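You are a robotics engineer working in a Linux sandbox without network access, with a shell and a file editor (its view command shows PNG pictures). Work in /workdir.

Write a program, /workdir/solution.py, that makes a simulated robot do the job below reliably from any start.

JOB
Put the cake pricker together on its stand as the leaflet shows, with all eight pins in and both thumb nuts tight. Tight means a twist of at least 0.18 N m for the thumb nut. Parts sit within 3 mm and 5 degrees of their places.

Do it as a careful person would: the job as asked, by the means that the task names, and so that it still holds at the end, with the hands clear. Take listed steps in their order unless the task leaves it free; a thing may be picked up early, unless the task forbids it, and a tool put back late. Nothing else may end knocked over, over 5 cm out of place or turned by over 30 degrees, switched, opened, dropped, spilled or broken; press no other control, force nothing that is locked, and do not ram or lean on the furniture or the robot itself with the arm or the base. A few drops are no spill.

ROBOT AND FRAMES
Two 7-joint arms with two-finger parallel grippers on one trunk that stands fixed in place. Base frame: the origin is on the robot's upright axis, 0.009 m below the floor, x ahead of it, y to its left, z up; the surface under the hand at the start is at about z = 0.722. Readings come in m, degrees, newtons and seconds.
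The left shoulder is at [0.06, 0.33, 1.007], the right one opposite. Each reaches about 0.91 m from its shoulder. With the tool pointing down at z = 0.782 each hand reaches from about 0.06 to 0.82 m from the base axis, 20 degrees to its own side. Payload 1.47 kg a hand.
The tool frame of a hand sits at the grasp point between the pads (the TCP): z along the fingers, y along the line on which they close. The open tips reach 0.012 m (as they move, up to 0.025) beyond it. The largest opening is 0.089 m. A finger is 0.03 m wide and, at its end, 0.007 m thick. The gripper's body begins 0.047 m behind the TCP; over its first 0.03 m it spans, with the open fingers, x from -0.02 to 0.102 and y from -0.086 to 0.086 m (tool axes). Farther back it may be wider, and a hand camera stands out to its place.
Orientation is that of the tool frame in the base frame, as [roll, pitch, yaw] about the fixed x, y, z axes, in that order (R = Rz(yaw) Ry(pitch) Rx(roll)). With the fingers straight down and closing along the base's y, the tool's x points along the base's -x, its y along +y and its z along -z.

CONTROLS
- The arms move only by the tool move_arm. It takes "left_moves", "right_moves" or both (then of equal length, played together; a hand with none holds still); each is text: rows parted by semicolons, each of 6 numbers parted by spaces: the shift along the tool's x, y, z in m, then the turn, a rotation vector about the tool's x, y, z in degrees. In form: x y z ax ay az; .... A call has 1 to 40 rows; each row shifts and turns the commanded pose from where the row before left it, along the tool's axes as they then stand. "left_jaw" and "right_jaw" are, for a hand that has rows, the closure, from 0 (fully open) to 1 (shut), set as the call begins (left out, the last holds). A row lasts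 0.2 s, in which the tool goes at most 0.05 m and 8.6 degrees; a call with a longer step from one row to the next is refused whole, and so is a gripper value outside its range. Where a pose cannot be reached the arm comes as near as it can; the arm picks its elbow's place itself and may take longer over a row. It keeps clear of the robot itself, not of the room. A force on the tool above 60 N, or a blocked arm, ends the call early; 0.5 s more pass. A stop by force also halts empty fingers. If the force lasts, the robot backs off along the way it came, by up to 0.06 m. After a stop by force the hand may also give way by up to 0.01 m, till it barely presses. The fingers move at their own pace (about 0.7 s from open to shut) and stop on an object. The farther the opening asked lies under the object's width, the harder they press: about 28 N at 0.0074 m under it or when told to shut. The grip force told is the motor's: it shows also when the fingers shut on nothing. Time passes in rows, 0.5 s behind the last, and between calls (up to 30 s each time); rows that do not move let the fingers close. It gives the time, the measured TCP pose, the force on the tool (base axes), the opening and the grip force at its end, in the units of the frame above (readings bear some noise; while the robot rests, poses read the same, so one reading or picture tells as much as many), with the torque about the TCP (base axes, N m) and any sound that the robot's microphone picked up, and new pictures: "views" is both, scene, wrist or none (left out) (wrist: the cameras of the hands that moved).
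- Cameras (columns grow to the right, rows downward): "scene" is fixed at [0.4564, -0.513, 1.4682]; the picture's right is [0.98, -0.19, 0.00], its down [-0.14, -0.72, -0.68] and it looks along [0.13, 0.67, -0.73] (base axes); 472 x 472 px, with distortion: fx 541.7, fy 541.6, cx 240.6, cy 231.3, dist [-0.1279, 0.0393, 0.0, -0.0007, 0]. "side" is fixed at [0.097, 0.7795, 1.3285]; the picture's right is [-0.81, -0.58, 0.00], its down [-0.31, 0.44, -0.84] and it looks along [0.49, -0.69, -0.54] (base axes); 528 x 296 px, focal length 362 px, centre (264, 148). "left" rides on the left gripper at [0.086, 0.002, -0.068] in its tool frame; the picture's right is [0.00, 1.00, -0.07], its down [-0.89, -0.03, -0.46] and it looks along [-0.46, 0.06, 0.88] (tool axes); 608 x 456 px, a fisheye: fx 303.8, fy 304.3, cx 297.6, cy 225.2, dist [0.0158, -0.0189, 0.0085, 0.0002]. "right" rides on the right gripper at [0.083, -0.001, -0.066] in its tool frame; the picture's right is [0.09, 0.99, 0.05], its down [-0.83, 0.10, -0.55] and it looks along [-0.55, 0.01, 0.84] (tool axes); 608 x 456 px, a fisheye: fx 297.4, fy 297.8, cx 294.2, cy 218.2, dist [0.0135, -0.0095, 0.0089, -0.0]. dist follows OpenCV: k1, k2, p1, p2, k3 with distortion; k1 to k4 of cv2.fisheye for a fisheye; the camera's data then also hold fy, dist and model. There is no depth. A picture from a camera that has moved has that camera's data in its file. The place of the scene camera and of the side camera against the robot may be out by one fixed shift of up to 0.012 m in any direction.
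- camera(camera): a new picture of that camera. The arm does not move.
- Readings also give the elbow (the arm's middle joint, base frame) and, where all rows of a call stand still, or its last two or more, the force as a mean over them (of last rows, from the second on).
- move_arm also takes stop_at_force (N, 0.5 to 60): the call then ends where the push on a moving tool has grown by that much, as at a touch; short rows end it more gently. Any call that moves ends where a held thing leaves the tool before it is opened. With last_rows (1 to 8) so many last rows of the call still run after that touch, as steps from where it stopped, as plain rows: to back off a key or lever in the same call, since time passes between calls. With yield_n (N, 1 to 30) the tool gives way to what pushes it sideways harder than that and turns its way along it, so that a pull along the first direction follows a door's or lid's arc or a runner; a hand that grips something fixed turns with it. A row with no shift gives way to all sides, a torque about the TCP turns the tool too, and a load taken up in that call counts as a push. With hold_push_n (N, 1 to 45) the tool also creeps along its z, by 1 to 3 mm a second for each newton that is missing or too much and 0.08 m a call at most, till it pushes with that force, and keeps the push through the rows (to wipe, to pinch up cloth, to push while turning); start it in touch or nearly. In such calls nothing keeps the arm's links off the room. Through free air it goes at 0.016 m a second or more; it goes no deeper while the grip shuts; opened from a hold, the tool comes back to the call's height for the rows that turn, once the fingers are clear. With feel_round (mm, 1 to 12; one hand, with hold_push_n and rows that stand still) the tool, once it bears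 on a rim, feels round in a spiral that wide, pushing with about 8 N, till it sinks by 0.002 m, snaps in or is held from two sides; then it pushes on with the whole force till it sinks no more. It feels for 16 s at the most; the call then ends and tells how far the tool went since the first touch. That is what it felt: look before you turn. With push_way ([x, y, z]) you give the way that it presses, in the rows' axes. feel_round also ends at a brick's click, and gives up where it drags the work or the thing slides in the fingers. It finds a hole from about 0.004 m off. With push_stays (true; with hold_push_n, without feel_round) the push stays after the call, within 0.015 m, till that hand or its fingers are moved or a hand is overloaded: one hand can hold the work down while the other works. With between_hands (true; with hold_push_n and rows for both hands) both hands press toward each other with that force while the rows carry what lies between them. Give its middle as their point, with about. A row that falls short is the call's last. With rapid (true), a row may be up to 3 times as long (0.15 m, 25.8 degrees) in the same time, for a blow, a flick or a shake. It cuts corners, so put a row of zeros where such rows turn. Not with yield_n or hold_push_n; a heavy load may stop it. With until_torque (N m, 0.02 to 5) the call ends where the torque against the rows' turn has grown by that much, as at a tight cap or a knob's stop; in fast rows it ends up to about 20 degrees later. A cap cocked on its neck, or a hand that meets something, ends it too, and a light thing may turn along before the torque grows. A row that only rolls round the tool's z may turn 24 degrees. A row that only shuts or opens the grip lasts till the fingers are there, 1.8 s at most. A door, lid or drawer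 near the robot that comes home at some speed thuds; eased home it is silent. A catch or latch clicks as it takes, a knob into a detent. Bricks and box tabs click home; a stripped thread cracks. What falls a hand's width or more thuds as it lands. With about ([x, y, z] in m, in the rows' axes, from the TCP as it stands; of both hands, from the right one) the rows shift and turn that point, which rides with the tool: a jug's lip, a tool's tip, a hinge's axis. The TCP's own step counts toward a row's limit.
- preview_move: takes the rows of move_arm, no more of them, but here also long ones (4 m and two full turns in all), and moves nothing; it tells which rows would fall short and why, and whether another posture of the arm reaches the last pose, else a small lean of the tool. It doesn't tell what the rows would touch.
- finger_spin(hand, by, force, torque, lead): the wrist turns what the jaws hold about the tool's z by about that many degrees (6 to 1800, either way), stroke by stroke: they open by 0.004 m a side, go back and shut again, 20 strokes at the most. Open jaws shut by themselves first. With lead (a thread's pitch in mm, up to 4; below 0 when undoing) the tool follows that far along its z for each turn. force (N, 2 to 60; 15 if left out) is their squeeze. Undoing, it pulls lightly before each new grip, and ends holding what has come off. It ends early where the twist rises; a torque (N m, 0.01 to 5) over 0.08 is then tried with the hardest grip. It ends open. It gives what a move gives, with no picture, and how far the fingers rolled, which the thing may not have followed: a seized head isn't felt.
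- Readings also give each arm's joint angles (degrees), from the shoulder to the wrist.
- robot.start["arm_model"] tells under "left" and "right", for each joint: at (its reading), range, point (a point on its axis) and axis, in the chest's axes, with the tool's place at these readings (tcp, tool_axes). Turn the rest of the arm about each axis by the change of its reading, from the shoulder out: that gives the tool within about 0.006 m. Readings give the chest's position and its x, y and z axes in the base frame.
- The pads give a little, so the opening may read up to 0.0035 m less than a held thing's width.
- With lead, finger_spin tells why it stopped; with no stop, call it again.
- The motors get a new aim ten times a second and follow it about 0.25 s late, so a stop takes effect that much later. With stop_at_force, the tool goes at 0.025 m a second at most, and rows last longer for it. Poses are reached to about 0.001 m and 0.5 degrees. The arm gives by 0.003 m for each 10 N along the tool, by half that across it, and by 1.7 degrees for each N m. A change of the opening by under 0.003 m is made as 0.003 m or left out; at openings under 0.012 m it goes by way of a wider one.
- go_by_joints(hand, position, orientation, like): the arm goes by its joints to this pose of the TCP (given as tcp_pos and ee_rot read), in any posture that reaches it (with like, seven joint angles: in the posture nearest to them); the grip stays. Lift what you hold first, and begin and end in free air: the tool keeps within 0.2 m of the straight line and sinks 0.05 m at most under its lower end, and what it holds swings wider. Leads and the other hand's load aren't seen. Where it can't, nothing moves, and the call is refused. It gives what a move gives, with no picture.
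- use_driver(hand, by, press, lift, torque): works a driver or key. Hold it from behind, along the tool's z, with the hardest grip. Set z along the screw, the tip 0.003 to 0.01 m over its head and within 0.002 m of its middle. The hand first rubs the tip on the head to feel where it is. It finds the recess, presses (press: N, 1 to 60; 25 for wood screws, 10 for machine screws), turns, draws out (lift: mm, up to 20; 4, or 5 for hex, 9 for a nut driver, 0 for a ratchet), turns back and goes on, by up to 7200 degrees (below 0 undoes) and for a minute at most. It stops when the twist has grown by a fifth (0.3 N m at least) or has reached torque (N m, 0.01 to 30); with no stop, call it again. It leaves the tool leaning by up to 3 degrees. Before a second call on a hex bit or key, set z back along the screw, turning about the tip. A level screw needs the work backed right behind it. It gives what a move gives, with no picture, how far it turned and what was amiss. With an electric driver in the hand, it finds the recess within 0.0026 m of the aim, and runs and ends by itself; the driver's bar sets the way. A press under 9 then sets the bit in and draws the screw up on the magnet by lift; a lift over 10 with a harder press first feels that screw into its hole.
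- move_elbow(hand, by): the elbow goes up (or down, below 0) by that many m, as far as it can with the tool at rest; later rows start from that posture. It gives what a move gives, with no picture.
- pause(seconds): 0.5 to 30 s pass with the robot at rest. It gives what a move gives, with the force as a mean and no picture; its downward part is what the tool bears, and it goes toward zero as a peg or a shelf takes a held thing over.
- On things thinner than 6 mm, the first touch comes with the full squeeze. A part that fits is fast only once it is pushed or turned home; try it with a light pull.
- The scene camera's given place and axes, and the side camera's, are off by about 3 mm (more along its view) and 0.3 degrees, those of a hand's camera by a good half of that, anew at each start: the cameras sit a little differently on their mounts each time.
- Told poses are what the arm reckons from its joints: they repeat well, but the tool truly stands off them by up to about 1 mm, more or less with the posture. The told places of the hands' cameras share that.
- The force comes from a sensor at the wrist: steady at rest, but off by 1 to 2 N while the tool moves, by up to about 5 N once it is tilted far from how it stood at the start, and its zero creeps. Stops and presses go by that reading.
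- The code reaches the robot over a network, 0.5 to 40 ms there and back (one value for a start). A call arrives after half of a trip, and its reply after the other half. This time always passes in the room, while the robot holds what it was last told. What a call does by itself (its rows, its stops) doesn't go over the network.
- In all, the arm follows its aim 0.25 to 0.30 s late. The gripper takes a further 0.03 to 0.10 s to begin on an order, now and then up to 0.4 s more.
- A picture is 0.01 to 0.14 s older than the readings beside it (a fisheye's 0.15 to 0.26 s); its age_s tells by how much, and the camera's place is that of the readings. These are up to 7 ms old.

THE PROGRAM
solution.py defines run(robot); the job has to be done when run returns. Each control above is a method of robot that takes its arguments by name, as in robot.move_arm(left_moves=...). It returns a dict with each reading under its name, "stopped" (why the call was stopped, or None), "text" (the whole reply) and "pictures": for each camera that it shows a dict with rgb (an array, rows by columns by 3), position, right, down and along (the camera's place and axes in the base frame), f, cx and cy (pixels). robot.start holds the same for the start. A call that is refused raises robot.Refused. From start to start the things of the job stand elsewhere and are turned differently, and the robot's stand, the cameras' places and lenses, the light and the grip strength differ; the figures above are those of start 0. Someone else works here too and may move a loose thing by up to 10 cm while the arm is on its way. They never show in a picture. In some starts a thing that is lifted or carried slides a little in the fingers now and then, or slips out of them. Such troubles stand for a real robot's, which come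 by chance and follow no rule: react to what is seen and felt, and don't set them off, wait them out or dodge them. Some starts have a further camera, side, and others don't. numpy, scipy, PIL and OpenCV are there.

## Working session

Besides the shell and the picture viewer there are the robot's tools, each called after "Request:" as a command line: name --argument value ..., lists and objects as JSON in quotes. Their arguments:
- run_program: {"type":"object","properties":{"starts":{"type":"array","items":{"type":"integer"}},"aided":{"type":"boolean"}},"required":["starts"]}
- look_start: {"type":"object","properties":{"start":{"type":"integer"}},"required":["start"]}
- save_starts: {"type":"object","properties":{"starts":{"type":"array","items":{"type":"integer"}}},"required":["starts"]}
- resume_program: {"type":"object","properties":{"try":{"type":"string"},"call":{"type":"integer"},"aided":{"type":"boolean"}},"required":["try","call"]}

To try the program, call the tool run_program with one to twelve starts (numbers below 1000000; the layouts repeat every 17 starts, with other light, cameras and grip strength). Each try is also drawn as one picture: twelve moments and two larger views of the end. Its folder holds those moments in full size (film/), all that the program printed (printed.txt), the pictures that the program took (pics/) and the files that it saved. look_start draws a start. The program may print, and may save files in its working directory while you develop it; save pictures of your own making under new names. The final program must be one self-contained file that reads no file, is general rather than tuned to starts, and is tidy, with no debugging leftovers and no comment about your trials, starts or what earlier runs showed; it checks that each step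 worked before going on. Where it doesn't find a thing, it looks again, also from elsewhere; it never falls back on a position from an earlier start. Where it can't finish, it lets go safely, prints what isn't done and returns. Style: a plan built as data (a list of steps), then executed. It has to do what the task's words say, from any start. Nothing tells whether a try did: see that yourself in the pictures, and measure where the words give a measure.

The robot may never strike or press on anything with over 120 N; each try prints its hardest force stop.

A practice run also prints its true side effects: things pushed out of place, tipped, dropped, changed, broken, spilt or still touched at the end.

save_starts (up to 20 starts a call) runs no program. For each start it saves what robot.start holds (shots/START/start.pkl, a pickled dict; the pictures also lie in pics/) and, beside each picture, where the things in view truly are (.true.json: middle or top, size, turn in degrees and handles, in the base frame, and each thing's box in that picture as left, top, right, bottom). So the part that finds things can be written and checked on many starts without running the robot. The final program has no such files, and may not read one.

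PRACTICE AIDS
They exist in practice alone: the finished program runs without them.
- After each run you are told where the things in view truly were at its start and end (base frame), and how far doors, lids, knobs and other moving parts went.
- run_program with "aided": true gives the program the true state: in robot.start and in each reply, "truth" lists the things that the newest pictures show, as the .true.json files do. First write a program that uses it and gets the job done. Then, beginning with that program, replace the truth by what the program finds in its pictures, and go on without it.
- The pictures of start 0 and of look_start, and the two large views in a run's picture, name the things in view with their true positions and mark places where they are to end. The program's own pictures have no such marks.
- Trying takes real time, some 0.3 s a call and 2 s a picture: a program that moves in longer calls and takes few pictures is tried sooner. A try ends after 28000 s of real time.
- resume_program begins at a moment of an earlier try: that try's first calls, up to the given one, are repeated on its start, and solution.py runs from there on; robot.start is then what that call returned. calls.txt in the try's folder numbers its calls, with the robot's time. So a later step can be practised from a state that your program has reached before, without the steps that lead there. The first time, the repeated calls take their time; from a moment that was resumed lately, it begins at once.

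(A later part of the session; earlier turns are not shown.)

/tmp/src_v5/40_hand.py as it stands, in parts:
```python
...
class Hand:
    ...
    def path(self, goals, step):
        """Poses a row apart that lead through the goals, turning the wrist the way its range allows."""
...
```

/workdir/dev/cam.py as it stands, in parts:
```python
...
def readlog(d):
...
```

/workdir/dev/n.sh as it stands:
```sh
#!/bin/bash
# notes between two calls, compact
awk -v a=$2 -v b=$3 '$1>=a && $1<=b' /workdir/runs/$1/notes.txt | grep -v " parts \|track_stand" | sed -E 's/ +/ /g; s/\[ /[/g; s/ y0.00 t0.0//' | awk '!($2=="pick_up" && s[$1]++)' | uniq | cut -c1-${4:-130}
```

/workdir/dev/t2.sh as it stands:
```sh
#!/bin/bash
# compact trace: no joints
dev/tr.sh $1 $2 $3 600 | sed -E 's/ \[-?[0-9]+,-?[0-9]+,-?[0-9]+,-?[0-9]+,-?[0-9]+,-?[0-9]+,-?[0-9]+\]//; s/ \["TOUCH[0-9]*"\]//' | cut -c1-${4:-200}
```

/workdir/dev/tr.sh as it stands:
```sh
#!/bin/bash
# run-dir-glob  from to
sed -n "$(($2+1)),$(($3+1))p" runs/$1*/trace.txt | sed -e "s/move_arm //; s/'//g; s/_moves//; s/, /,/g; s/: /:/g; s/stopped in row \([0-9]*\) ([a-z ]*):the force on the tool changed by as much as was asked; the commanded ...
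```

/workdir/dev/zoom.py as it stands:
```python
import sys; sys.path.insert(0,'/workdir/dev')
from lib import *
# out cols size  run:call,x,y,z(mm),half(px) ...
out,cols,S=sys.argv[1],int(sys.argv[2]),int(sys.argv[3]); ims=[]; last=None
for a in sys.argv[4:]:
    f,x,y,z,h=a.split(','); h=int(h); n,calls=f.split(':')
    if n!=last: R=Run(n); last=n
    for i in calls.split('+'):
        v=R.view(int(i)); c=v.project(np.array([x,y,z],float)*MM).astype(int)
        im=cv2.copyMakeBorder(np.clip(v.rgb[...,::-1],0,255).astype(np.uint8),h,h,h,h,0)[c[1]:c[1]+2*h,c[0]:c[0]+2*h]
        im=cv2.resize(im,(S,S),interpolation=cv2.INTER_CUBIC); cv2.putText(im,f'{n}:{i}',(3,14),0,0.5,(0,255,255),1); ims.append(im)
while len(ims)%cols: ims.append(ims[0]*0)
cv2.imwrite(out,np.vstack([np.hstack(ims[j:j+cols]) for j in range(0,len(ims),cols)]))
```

Request:
run_program --starts '[18,20,22,28]'

```text
start 18: the program ran to its end; ended at 770 s after 300 calls; force stops 0; side effects: none; picture: runs/042_start18/film.png
truly, at the start (base frame, m): pricker stand middle [0.637, 0.162, 0.733], turned -95.0 degrees; pin plate middle [0.534, 0.414, 0.733], turned 85.0 degrees; pricker pin middle [0.66, -0.036, 0.736], turned 124.0 degrees; pricker pin middle [0.671, -0.073, 0.736], turned 149.0 degrees; pricker pin middle [0.683, -0.11, 0.736], turned 168.0 degrees; pricker pin middle [0.694, -0.147, 0.736], turned 26.0 degrees; pricker pin middle [0.613, -0.05, 0.736], turned -172.0 degrees; pricker pin middle [0.625, -0.087, 0.736], turned 168.0 degrees; pricker pin middle [0.636, -0.124, 0.736], turned 73.0 degrees; pricker pin middle [0.648, -0.161, 0.736], turned -73.0 degrees; pricker cover middle [0.637, 0.408, 0.739], turned 103.0 degrees; thumb nut middle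 [0.737, -0.15, 0.713], turned 46.0 degrees; thumb nut middle [0.695, -0.045, 0.713], turned -156.0 degrees; pin board middle [0.649, -0.1, 0.727], turned -73.0 degrees; plate board middle [0.582, 0.399, 0.707], turned -83.0 degrees; pricker leaflet middle [0.842, 0.181, 0.826], turned -79.0 degrees
truly, at the end (base frame, m): pricker stand middle [0.637, 0.162, 0.733], turned -95.0 degrees; pin plate middle [0.637, 0.162, 0.771], turned -95.0 degrees; pricker pin middle [0.657, 0.204, 0.744], turned -179.0 degrees; pricker pin middle [0.65, 0.117, 0.744], turned -170.0 degrees; pricker pin middle [0.617, 0.12, 0.744], turned -170.0 degrees; pricker pin middle [0.62, 0.148, 0.744], turned 61.0 degrees; pricker pin middle [0.652, 0.146, 0.744], turned -151.0 degrees; pricker pin middle [0.655, 0.175, 0.744], turned -125.0 degrees; pricker pin middle [0.625, 0.207, 0.744], turned -171.0 degrees; pricker pin middle [0.622, 0.178, 0.744], turned -30.0 degrees; pricker cover middle [0.521, 0.298, 0.729], turned 129.0 degrees; thumb nut middle [0.738, -0.15, 0.713], turned 46.0 degrees; thumb nut middle [0.696, -0.044, 0.713], turned -156.0 degrees; plate board middle [0.582, 0.4, 0.707], turned -83.0 degrees
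Could not put the cover on the pins: the left hand was stopped: stopped in row 5 (left hand): the held thing left the tool; the commanded pose is now the measured one.
   (call 149)
Could not put the cover on the pins: the cover is not to be seen.
   (call 174)
Could not put the cover on the pins: the cover is not to be seen.
   (call 199)
Could not put the cover on the pins: the cover is not to be seen.
   (call 223)
Could not put the cover on the pins: the cover is not to be seen.
   (call 250)
Could not put the cover on the pins: the cover is not to be seen.
   (call 274)
Could not put the cover on the pins: the cover is not to be seen.
   (call 298)
Not done: put the cover on the pins; screw on thumb nut 1; screw on thumb nut 2; tighten thumb nut 1; tighten thumb nut 2; take the hands clear.

start 20: the program ran to its end; ended at 2084 s after 780 calls; force stops 1, the hardest at 60 N; side effects: none; picture: runs/042_start20/film.png
truly, at the start (base frame, m): pricker stand middle [0.678, 0.174, 0.827], turned -96.0 degrees; pin plate middle [0.52, 0.491, 0.828], turned 65.0 degrees; pricker pin middle [0.662, -0.055, 0.83], turned -79.0 degrees; pricker pin middle [0.67, -0.095, 0.83], turned 37.0 degrees; pricker pin middle [0.677, -0.136, 0.83], turned -120.0 degrees; pricker pin middle [0.692, -0.193, 0.83], turned 83.0 degrees; pricker pin middle [0.595, -0.074, 0.83], turned -112.0 degrees; pricker pin middle [0.619, -0.105, 0.83], turned -110.0 degrees; pricker pin middle [0.608, -0.146, 0.83], turned 139.0 degrees; pricker pin middle [0.634, -0.185, 0.83], turned -152.0 degrees; pricker cover middle [0.643, 0.484, 0.835], turned 88.0 degrees; thumb nut middle [0.896, -0.264, 0.796], turned 30.0 degrees; thumb nut middle [0.725, -0.051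, 0.805], turned 87.0 degrees; pin board middle [0.643, -0.121, 0.82], turned -79.0 degrees; plate board middle [0.588, 0.486, 0.799], turned -92.0 degrees
truly, at the end (base frame, m): pricker stand middle [0.677, 0.174, 0.827], turned -97.0 degrees; pin plate middle [0.678, 0.175, 0.869], turned -97.0 degrees; pricker cover middle [0.678, 0.175, 0.896], turned 83.0 degrees; thumb nut middle [0.686, 0.244, 0.885], turned -105.0 degrees; thumb nut middle [0.67, 0.106, 0.885], turned -8.0 degrees; plate board middle [0.595, 0.481, 0.799], turned -92.0 degrees
Could not screw on thumb nut 1: the left hand was stopped: let fall on purpose.
   (call 243)
Could not screw on thumb nut 1: the left hand did not get a proper hold of the thumb nut.
   (call 273)
Could not screw on thumb nut 1: the thumb nut met nothing where the stud should be.
   (call 445)
Could not screw on thumb nut 1: the left fingers met something on their way down.
   (call 482)
Could not screw on thumb nut 1: the thumb nut is not where it was.
   (call 545)
Could not screw on thumb nut 2: the left fingers met something on their way down.
   (call 612)
Could not screw on thumb nut 2: the left hand did not get a proper hold of the thumb nut.
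   (call 635)
Could not screw on thumb nut 2: the left hand was stopped: let fall on purpose.
   (call 663)
Thumb nut 1 took a mean twist of 0.25 N m over its last 40 degrees.
Thumb nut 2 took a mean twist of 0.26 N m over its last 40 degrees.
The cake pricker is put together.

start 22: the program ran to its end; ended at 1041 s after 366 calls; force stops 0; side effects: none; picture: runs/042_start22/film.png
truly, at the start (base frame, m): pricker stand middle [0.646, 0.298, 0.734], turned -81.0 degrees; pin plate middle [0.564, 0.557, 0.735], turned 76.0 degrees; pricker pin middle [0.665, 0.142, 0.737], turned -95.0 degrees; pricker pin middle [0.676, 0.09, 0.737], turned -50.0 degrees; pricker pin middle [0.679, 0.052, 0.737], turned 156.0 degrees; pricker pin middle [0.681, 0.015, 0.737], turned 49.0 degrees; pricker pin middle [0.627, 0.124, 0.737], turned -86.0 degrees; pricker pin middle [0.63, 0.087, 0.737], turned -126.0 degrees; pricker pin middle [0.632, 0.049, 0.737], turned -24.0 degrees; pricker pin middle [0.618, 0.014, 0.737], turned -67.0 degrees; pricker cover middle [0.654, 0.572, 0.739], turned 77.0 degrees; thumb nut middle [0.756, -0.07, 0.706], turned 41.0 degrees; thumb nut middle [0.882, 0.136, 0.706], turned 11.0 degrees; pin board middle [0.649, 0.069, 0.727], turned -86.0 degrees; plate board middle [0.613, 0.545, 0.708], turned -85.0 degrees
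truly, at the end (base frame, m): pricker stand middle [0.646, 0.298, 0.734], turned -80.0 degrees; pin plate middle [0.646, 0.299, 0.773], turned -80.0 degrees; pricker pin middle [0.623, 0.338, 0.745], turned -4.0 degrees; pricker pin middle [0.628, 0.31, 0.745], turned 177.0 degrees; pricker pin middle [0.638, 0.256, 0.745], turned 143.0 degrees; pricker pin middle [0.633, 0.283, 0.745], turned -82.0 degrees; pricker cover middle [0.647, 0.299, 0.798], turned 100.0 degrees; thumb nut middle [0.636, 0.361, 0.788], turned -113.0 degrees; thumb nut middle [0.657, 0.237, 0.788], turned -171.0 degrees; plate board middle [0.614, 0.545, 0.708], turned -85.0 degrees
Could not put the pin plate on the stand: the left hand was stopped: stopped in row 6 (left hand): the held thing left the tool; the commanded pose is now the measured one.
   (call 17)
Could not put pin 3 into the back row: the left hand was stopped: stopped in row 8 (left hand): the held thing left the tool; the commanded pose is now the measured one.
   (call 68)
Could not put pin 4 into the back row: the pin is not where it was.
   (call 108)
Could not screw on thumb nut 2: the left hand was stopped: let fall on purpose.
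   (call 302)
Thumb nut 1 took a mean twist of 0.25 N m over its last 40 degrees.
Thumb nut 2 took a mean twist of 0.23 N m over its last 40 degrees.
The cake pricker is put together.

start 28: the program ran to its end; ended at 1117 s after 407 calls; force stops 0; side effects: none; picture: runs/042_start28/film.png
truly, at the start (base frame, m): pricker stand middle [0.708, 0.035, 0.737], turned -95.0 degrees; pin plate middle [0.636, 0.327, 0.738], turned -57.0 degrees; pricker pin middle [0.703, -0.133, 0.74], turned 174.0 degrees; pricker pin middle [0.697, -0.169, 0.74], turned -74.0 degrees; pricker pin middle [0.692, -0.204, 0.74], turned -26.0 degrees; pricker pin middle [0.687, -0.24, 0.74], turned -70.0 degrees; pricker pin middle [0.64, -0.117, 0.738], turned 104.0 degrees; pricker pin middle [0.653, -0.162, 0.74], turned 113.0 degrees; pricker pin middle [0.629, -0.187, 0.738], turned 75.0 degrees; pricker pin middle [0.642, -0.233, 0.74], turned -99.0 degrees; pricker cover middle [0.736, 0.353, 0.745], turned 137.0 degrees; thumb nut middle [0.639, -0.329, 0.708], turned 167.0 degrees; thumb nut middle [0.577, -0.304, 0.708], turned 174.0 degrees; pin board middle [0.668, -0.182, 0.73], turned -99.0 degrees
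truly, at the end (base frame, m): pricker stand middle [0.705, 0.043, 0.737], turned -98.0 degrees; pin plate middle [0.835, 0.06, 0.726], turned -64.0 degrees; pricker pin middle [0.815, 0.035, 0.741], turned -66.0 degrees; pricker pin middle [0.827, 0.011, 0.74], turned -64.0 degrees; pricker pin middle [0.803, 0.06, 0.74], turned -59.0 degrees; pricker pin middle [0.792, 0.084, 0.74], turned -64.0 degrees; pricker pin middle [0.804, 0.06, 0.71], turned 116.0 degrees; pricker pin middle [0.828, 0.011, 0.71], turned 121.0 degrees; pricker pin middle [0.793, 0.084, 0.71], turned 116.0 degrees; pricker pin middle [0.816, 0.035, 0.71], turned -64.0 degrees; pricker cover middle [0.858, 0.071, 0.727], turned 116.0 degrees; thumb nut middle [0.822, 0.121, 0.727], turned 116.0 degrees; thumb nut middle [0.589, 0.045, 0.708], turned 146.0 degrees
Could not screw on thumb nut 2: the right hand was stopped: let fall on purpose.
   (call 216)
Could not screw on thumb nut 2: the cover is not where it was.
   (call 249)
Could not find the parts again: the cover is not to be seen.
   (call 278)
Could not screw on thumb nut 2: the cover is not where it was.
   (call 284)
Could not find the parts again: the cover is not to be seen.
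   (call 309)
Could not screw on thumb nut 2: the cover is not where it was.
   (call 314)
Could not find the parts again: the cover is not to be seen.
   (call 338)
Could not screw on thumb nut 2: the cover is not where it was.
   (call 343)
Could not find the parts again: the cover is not to be seen.
   (call 367)
Could not screw on thumb nut 2: the cover is not where it was.
   (call 372)
Could not find the parts again: the cover is not to be seen.
   (call 398)
Could not screw on thumb nut 2: the cover is not where it was.
   (call 404)
Not done: screw on thumb nut 2; tighten thumb nut 1; tighten thumb nut 2; take the hands clear.
```

```bash
cd /workdir; echo == 28; dev/n.sh 042_start28 216 249 110; dev/t2.sh 042_start28 236 246 150; echo == 20; dev/n.sh 042_start20 243 663 100 | grep -v "settled\|stock\|None\|start_nut\|look_at" | awk '!($2=="lump" && s[$1]++>1)'; grep -n "limit at 60" runs/042_start20/trace.txt | cut -c1-200; python3 - <<'EOF'
import sys; sys.path.insert(0,'/workdir/dev')
from lib import *
L=readlog('42_18'); print([i for i in range(140,176) if L[i][2]['pictures']]); print(L[149][2]['left_tcp_pos'],L[149][2]['left_ee_rot'])
EOF
```

```text
== 28
216 FAILED screw on thumb nut 2
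224 lump [671. 13. 716.] t0 h0
224 lump [697. 180. 773.] None
224 lump [718. 36. 783.] None
224 stock True table 0.7025 [709.7 34.1 762.3] y85.58 t0.0 0 [[670, 13, 719]] 1
229 look_at_stud [704.8 -26.2 803.1] d [0. 0. 0.] q0.00
235 lump [670. 13. 712.] t0 h0
235 grasp c132 [669.9 12.6 718.3] left h13 l40
237 pick_up [669.1 12.3 721.8] d [-0.8 -0.3 3.6] q0.97
240 settled [668.9 12.1 723.9] d [-0.1 -0.1 0. ] q1.00
240 floor error 2.1 t0
249 FAILED screw on thumb nut 2
236 {left:18,left_jaw:0.551,V} 700.4 [0.5888,-0.0064,0.8242] [-180.0,-39.7,12.4] [-0.3,-0.3,0.2] [0.07,0.01,0.04] 0.0405 0.2  
237 {left:4,V} 701.8 [0.6384,0.0048,0.7626] [179.8,-39.7,12.9] [-0.1,-0.4,0.1] [0.08,0.03,0.06] 0.0405 0.0  
238 {left:3} 703.1 [0.6439,0.0062,0.7623] [179.7,-39.7,12.9] [-0.4,-0.4,0.3] [0.07,0.0,0.06] 0.0405 0.2  
239 {left:12,saf:3} 706.1 [0.6629,0.01,0.7397] [179.7,-39.7,12.9] [-0.1,-1.4,0.5] [0.08,-0.01,0.04] 0.0405 0.3  
240 {left:8,saf:3} 707.5 [0.6623,0.0098,0.737] [179.7,-39.7,12.9] [-0.4,-0.7,1.0] [0.06,0.01,0.05] 0.0405 0.5 TOUCH4
241 {left:3} 708.7 [0.6611,0.0099,0.7401] [-179.7,-40.1,12.2] [-0.6,-1.9,-0.1] [0.06,-0.01,0.0] 0.0408 0.8  
242 {left:3,left_jaw:1.0} 710.0 [0.6604,0.0052,0.7412] [179.9,-40.1,11.9] [0.0,-6.4,0.2] [0.03,0.03,-0.11] 0.0231 28.0  
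243 {left:3} 711.2 [0.6596,0.0063,0.742] [-179.9,-39.9,11.9] [-0.3,-5.8,-2.0] [0.05,0.06,-0.09] 0.0231 27.9  
244 {left:3} 712.4 [0.6606,0.0093,0.7432] [179.8,-40.1,12.3] [-0.9,-6.5,-1.6] [0.06,0.07,-0.1] 0.0231 27.9  
245 {left:7,saf:4} 713.6 [0.6572,0.0111,0.744] [179.8,-40.3,12.6] [-0.1,-1.7,-0.7] [0.06,0.04,0.01] 0.0231 27.7 TOUCH4
246 {left:8} 715.8 [0.6575,0.0122,0.8056] [179.8,-40.3,12.7] [-0.2,-0.3,0.0] [0.07,0.02,0.04] 0.0231 27.9  
== 20
243 FAILED screw on thumb nut 1
251 lump [711. 375. 794.] t90 h-132
259 lump [711. 375. 798.] t90 h-138
259 lump [898. -264. 795.] t0 h0
267 lump [712. 375. 799.] t90 h-150
267 grasp c700
267 grasp c86 [707.1 371.8 798.6] y-129.09 t90.0 left h-135 l-32
269 pick_up [710. 372. 799.1] y-129.09 t90.0 d [2.9 0.2 0.5] q0.97
271 floor error 9.1 t90
273 FAILED screw on thumb nut 1
293 lump [715. 394. 799.] t0 h0
293 lump [898. -264. 796.] t0 h0
301 lump [716. 394. 797.] t0 h0
301 grasp c0 [715.5 394.1 802.8] left h6 l0
303 pick_up [715.6 395.1 802.5] d [0.1 1. -0.3] q0.82
305 floor error 9.1 t0
445 FAILED screw on thumb nut 1
455 lump [796. 240. 793.] t90 h6
463 lump [897. -265. 795.] t0 h0
463 lump [890. 157. 909.] t90 h162
472 lump [897. -265. 795.] t0 h0
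472 lump [890. 157. 909.] t90 h162
478 lump [796. 241. 791.] t0 h0
478 grasp c11 [795.8 240.7 796.8] left h43 l16
480 pick_up [792.4 239.1 799.3] d [-3.4 -1.7 2.5] q0.77
482 FAILED screw on thumb nut 1
492 lump [797. 241. 794.] t0 h0
500 lump [898. -264. 795.] t0 h0
508 lump [898. -264. 795.] t0 h0
521 lump [899. -264. 795.] t0 h0
521 grasp c24 [898.7 -264.2 801. ] right h4 l40
523 pick_up [897.4 -263.5 804.3] d [-1.4 0.7 3.3] q0.89
526 floor error 3.1 t180
541 lump [541. 186. 794.] t0 h0
541 grasp c700
541 grasp c182 [541.3 186. 787.7] y0.00 t180.0 right h47 l4
545 pick_up [538.9 186.8 788.5] y0.00 t180.0 d [-2.5 0.8 0.8] q0.32
545 FAILED screw on thumb nut 1
555 lump [494. 261. 802.] t0 h0
555 lump [796. 240. 791.] t0 h0
563 lump [494. 261. 802.] t0 h0
571 lump [492. 262. 799.] t0 h0
577 lump [491. 262. 795.] t0 h0
577 grasp c0 [490.8 261.7 800.6] left h-9 l0
579 pick_up [488.6 261.5 803. ] d [-2.1 -0.2 2.4] q0.95
582 floor error 0.6 t0
604 STEP 13 screw on thumb nut 2
608 lump [797. 239. 790.] t0 h0
608 grasp c11 [797. 239.1 795.8] left h43 l16
610 pick_up [791.8 238.8 798.5] d [-5.2 -0.3 2.7] q0.86
612 FAILED screw on thumb nut 2
623 lump [796. 240. 791.] t0 h0
629 lump [798. 239. 791.] t0 h0
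629 grasp c10 [798.4 239. 796.8] left h-47 l16
631 pick_up [791.9 238.7 798.4] d [-6.5 -0.3 1.6] q0.82
633 floor error 12.8 t0
635 FAILED screw on thumb nut 2
645 lump [795. 238. 795.] t0 h0
651 lump [797. 236. 793.] t0 h0
651 grasp c24 [796.6 236.3 799.3] left h3 l20
653 pick_up [791.9 236.9 799.7] d [-4.7 0.6 0.5] q0.87
656 floor error 6.3 t0
661 LET FALL [669. 105. 946.]
663 FAILED screw on thumb nut 2
274:273 move_arm {'left_moves': 3, 'left_jaw': 1.0} 641.1 [0.7072, 0.3672, 0.8294] [-179.2, 32.3, -134.6] [-0.1, -0.1, 3.1] [0.07, -0.04, 0.01] 0.0189 0.0 [-11, 33, 14, 102, -59, 34, -89] stopped in r
[142, 143, 148, 149, 152, 153, 154, 157, 158, 161, 162, 165, 166, 169, 170, 173, 174]
[0.5937, 0.2535, 0.8952] [-179.5, -0.3, 1.6]
```

```bash
cd /workdir; python3 dev/zoom.py /tmp/m.png 5 260 42_18:157+174,521,298,725,120 42_28:233+237,670,13,712,110 42_20:267,712,375,799,50 42_20:301+303,716,394,797,60 42_20:608+610,796,240,793,60 42_20:545,541,186,794,110; dev/t2.sh 042_start20 271 274 260; dev/t2.sh 042_start20 533 536 130;  dev/t2.sh 042_start20 544 545 130
```

```text
271 {left:12,saf:3} 639.0 [0.7031,0.3654,0.8242] [179.8,32.1,-135.3] [-0.7,-0.5,0.4] [0.08,-0.05,0.02] 0.04 0.5 TOUCH10
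272 {left:3} 640.1 [0.7049,0.3667,0.8244] [-179.9,32.1,-134.8] [-0.5,-0.3,0.4] [0.05,-0.02,0.02] 0.04 0.0  
273 {left:3,left_jaw:1.0} 641.1 [0.7072,0.3672,0.8294] [-179.2,32.3,-134.6] [-0.1,-0.1,3.1] [0.07,-0.04,0.01] 0.0189 0.0 stopped in row 1 (left hand):the force on the tool passed its limit at 60 N (the readings are from after the stop); the commanded pose is n
274 {left:3,left_jaw:0.698} 642.5 [0.7062,0.3665,0.8279] [-179.7,32.3,-134.7] [-0.2,-0.2,-0.1] [0.06,-0.04,0.02] 0.0268 0.1  [stops so far:1,the hardest at 60 N]
533 {right:3,right_jaw:0.631} 1236.5 [0.5353,0.1813,0.8217] [-179.9,-40.1,47.0] [-0.3,0.1,0.3] [-0.04,-0.04,-0.02] 0.0328 0.2  [st
534 {right:6} 1238.3 [0.5113,0.155,0.8641] [-179.9,-40.1,47.0] [0.3,0.3,0.4] [-0.09,0.04,0.0] 0.0328 0.1  [stops so far:1,the hard
535 {right:3} 1239.4 [0.5124,0.1571,0.8619] [-179.9,-40.1,47.0] [0.2,0.2,0.5] [-0.07,0.04,-0.01] 0.0328 0.2  [stops so far:1,the h
536 {right:25} 1245.0 [0.4009,-0.5598,1.0709] [-179.9,0.1,-33.7] [0.2,0.4,0.6] [-0.07,0.02,-0.01] 0.0328 0.1  [stops so far:1,the 
544 {right:24,right_jaw:0.551,V} 1273.3 [0.5347,0.1788,0.9333] [-180.0,-3.9,47.0] [-0.1,0.3,0.7] [-0.07,-0.01,0.0] 0.04 0.1  [stop
545 {right:5,V} 1274.8 [0.5379,0.1832,0.8541] [-180.0,-3.9,47.0] [0.1,0.4,0.9] [-0.07,0.03,0.0] 0.04 0.1  [stops so far:1,the hard
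```

View /tmp/m.png

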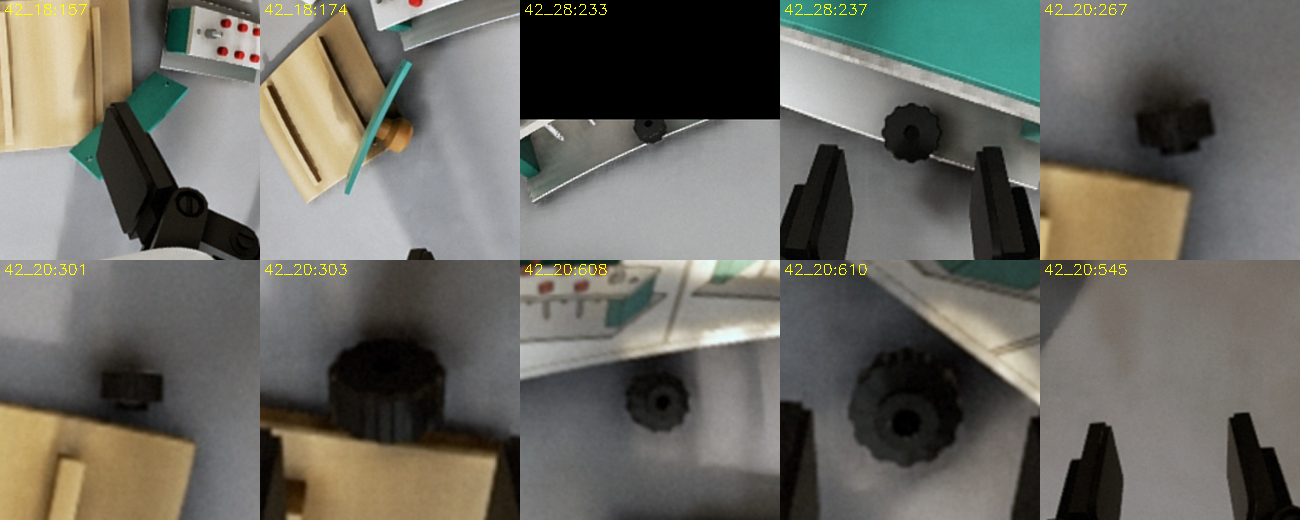

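```bash
cd /workdir; sed -n '/^def freedom/,/^def point_sighting/p' src/20_view.py | grep -v '^$'; python3 - <<'EOF'
import sys,re; sys.path.insert(0,'/workdir/dev')
from lib import *
L=readlog('42_28')
for i in range(236,247): print(i,np.round(L[i][2]['left_joint angles']).astype(int),end='; ')
print()
for f in sorted(glob.glob('runs/0[34][29]_*/notes.txt')):
    t=open(f).read()
    if 'screw on' not in t: continue
    out=[]
    for l in t[t.index('screw on'):].split('\n'):
        w=l.split()
        if 'grasp' in l: lean=w[-1]
        if 'floor error' in l: out.append(f'{w[0]}:{lean} e{w[3]}')
        if 'start_nut' in l: out.append(w[-1]+',')
    print(f[5:16],*out)
EOF
```

```text
def freedom(xy=0.05, z=0.0, tilt=0.0, yaw=0.0, wide=0.0, tall=0.0):
    """How far a fit may move a pose: metres, degrees and shares of its size; zero holds it."""
    return np.array([xy, xy, z, tilt, tilt, yaw, wide, tall])
def nudged(pose, by):
    rotation = Rotation.from_rotvec(by[3:6], degrees=True).as_matrix()
    return Pose(pose.place + by[:3], rotation @ pose.axes, pose.size + by[[6, 6, 7]])
def misfit(pose, sightings):
    return np.concatenate([((s.view.project(pose.at(s.points)) - s.px) * s.normals).sum(1) for s in sightings])
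def adjust(guess, sightings, free, slack=1.0, begin=None):
    """Robust least squares of a pose; slack is the misfit (pixels) from which a sighting counts less."""
    ways = np.diag(free)[free > 0]
    x = np.zeros(len(ways)) if begin is None else begin
    for step in range(7):
        error = misfit(nudged(guess, x @ ways), sightings)
        slope = np.array([misfit(nudged(guess, x @ ways + 1e-4 * w), sightings) - error for w in ways]) / 1e-4
        weight = 2 / (1 + (error / (slack * max(1, 4 - step))) ** 2) ** 2 / max(1.0, slack) ** 2
        x = x - np.linalg.solve((slope * weight) @ slope.T + np.eye(len(x)), (slope * weight) @ error + x)
    return nudged(guess, x @ ways), x
def silhouette(view, shape, pose):
    """Points of a shape that lie on its outline in a view, with their pixels and outward normals."""
    parts = []
    for solid in shape.solids:
        ring = solid[view.outline(pose.at(solid))]
        ring = np.vstack([ring, ring[:1]])
        length = np.append(0, np.cumsum(norm(np.diff(view.project(pose.at(ring)), axis=0))))
        count = int(np.clip(length[-1] / 3, 24, 120))
        along = (np.arange(count) + 0.5) * length[-1] / count
        points, ahead = (np.stack([np.interp(along + d, length, c) for c in ring.T], -1) for d in (0, 0.05))
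        px = view.project(pose.at(points))
        normals = unit((view.project(pose.at(ahead)) - px)[:, ::-1] * (1, -1))
        outward = np.sign(((px - px.mean(0)) * normals).sum())
        parts.append((points, px, normals * outward))
    points, px, normals = (np.vstack(p) for p in zip(*parts))
    shown = view.is_free(px, [pose.at(screen) for screen in shape.screens]) & view.is_free(px + 2 * normals)
    return points[shown], px[shown], normals[shown]
def fit_outline(shape, guess, views, free, doubt=6 * MM):
    """Fit a shape's outline to the views; gives the pose and the share of the outline that agrees."""
    pose, x, agreed = guess, None, 0.0
    for share in (1, 1, 0.5, 0.25, 0.1):
        sightings, shown, finest = [], 0, np.inf
        for view in views:
            points, px, normals = silhouette(view, shape, pose)
            if len(points):
                finest = min(finest, view.pixel_size(pose.place))
                reach = max(3.0, (share * doubt + 2 * shape.roughness) / view.pixel_size(pose.place))
                edges, found = view.find_edges(shape.colour, px, normals, reach)
                found &= view.is_free(edges, [pose.at(screen) for screen in shape.screens])
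                sightings.append(Sighting(view, points[found], edges[found], normals[found]))
                shown += len(points)
        if sum(len(s.px) for s in sightings) < 8:
            return guess, 0.0
        rough = shape.roughness / finest
        pose, x = adjust(guess, sightings, free, max(1.2, 0.4 * share * doubt / finest) + 2 * rough, x)
        agreed = (np.abs(misfit(pose, sightings)) < 1.5 + rough).sum() / shown
    return pose, agreed
def point_sighting(view, points, px):
236 [ 54  31 -18 109 -57  26 102]; 237 [ 49  44 -19 100 -57  20 103]; 238 [ 48  45 -19  99 -57  20 102]; 239 [ 46  50 -19  94 -56  18 102]; 240 [ 46  50 -19  94 -56  18 102]; 241 [ 47  50 -19  94 -57  18 102]; 242 [ 47  50 -19  94 -57  18 102]; 243 [ 47  50 -19  95 -57  18 101]; 244 [ 47  50 -20  95 -57  18 102]; 245 [ 48  49 -20  96 -58  18 103]; 246 [ 46  40 -17  99 -54  22  96]; 
039_start25 524:l16 e-1.0 q1.00, 572:l40 e-0.5 q1.00,
042_start20 237:l24 e-1.7 271:l-32 e9.1 305:l0 e9.1 q0.95, 526:l40 e3.1 582:l0 e0.6 q0.98, 633:l16 e12.8 656:l20 e6.3 q0.95, 702:l-32 e0.4 726:l0 e1.1 q1.00,
042_start22 225:l24 e0.8 q1.00, 295:l40 e0.4 q1.00,
042_start28 173:l20 e0.2 q1.00, 210:l4 e-0.1 240:l40 e2.1
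```

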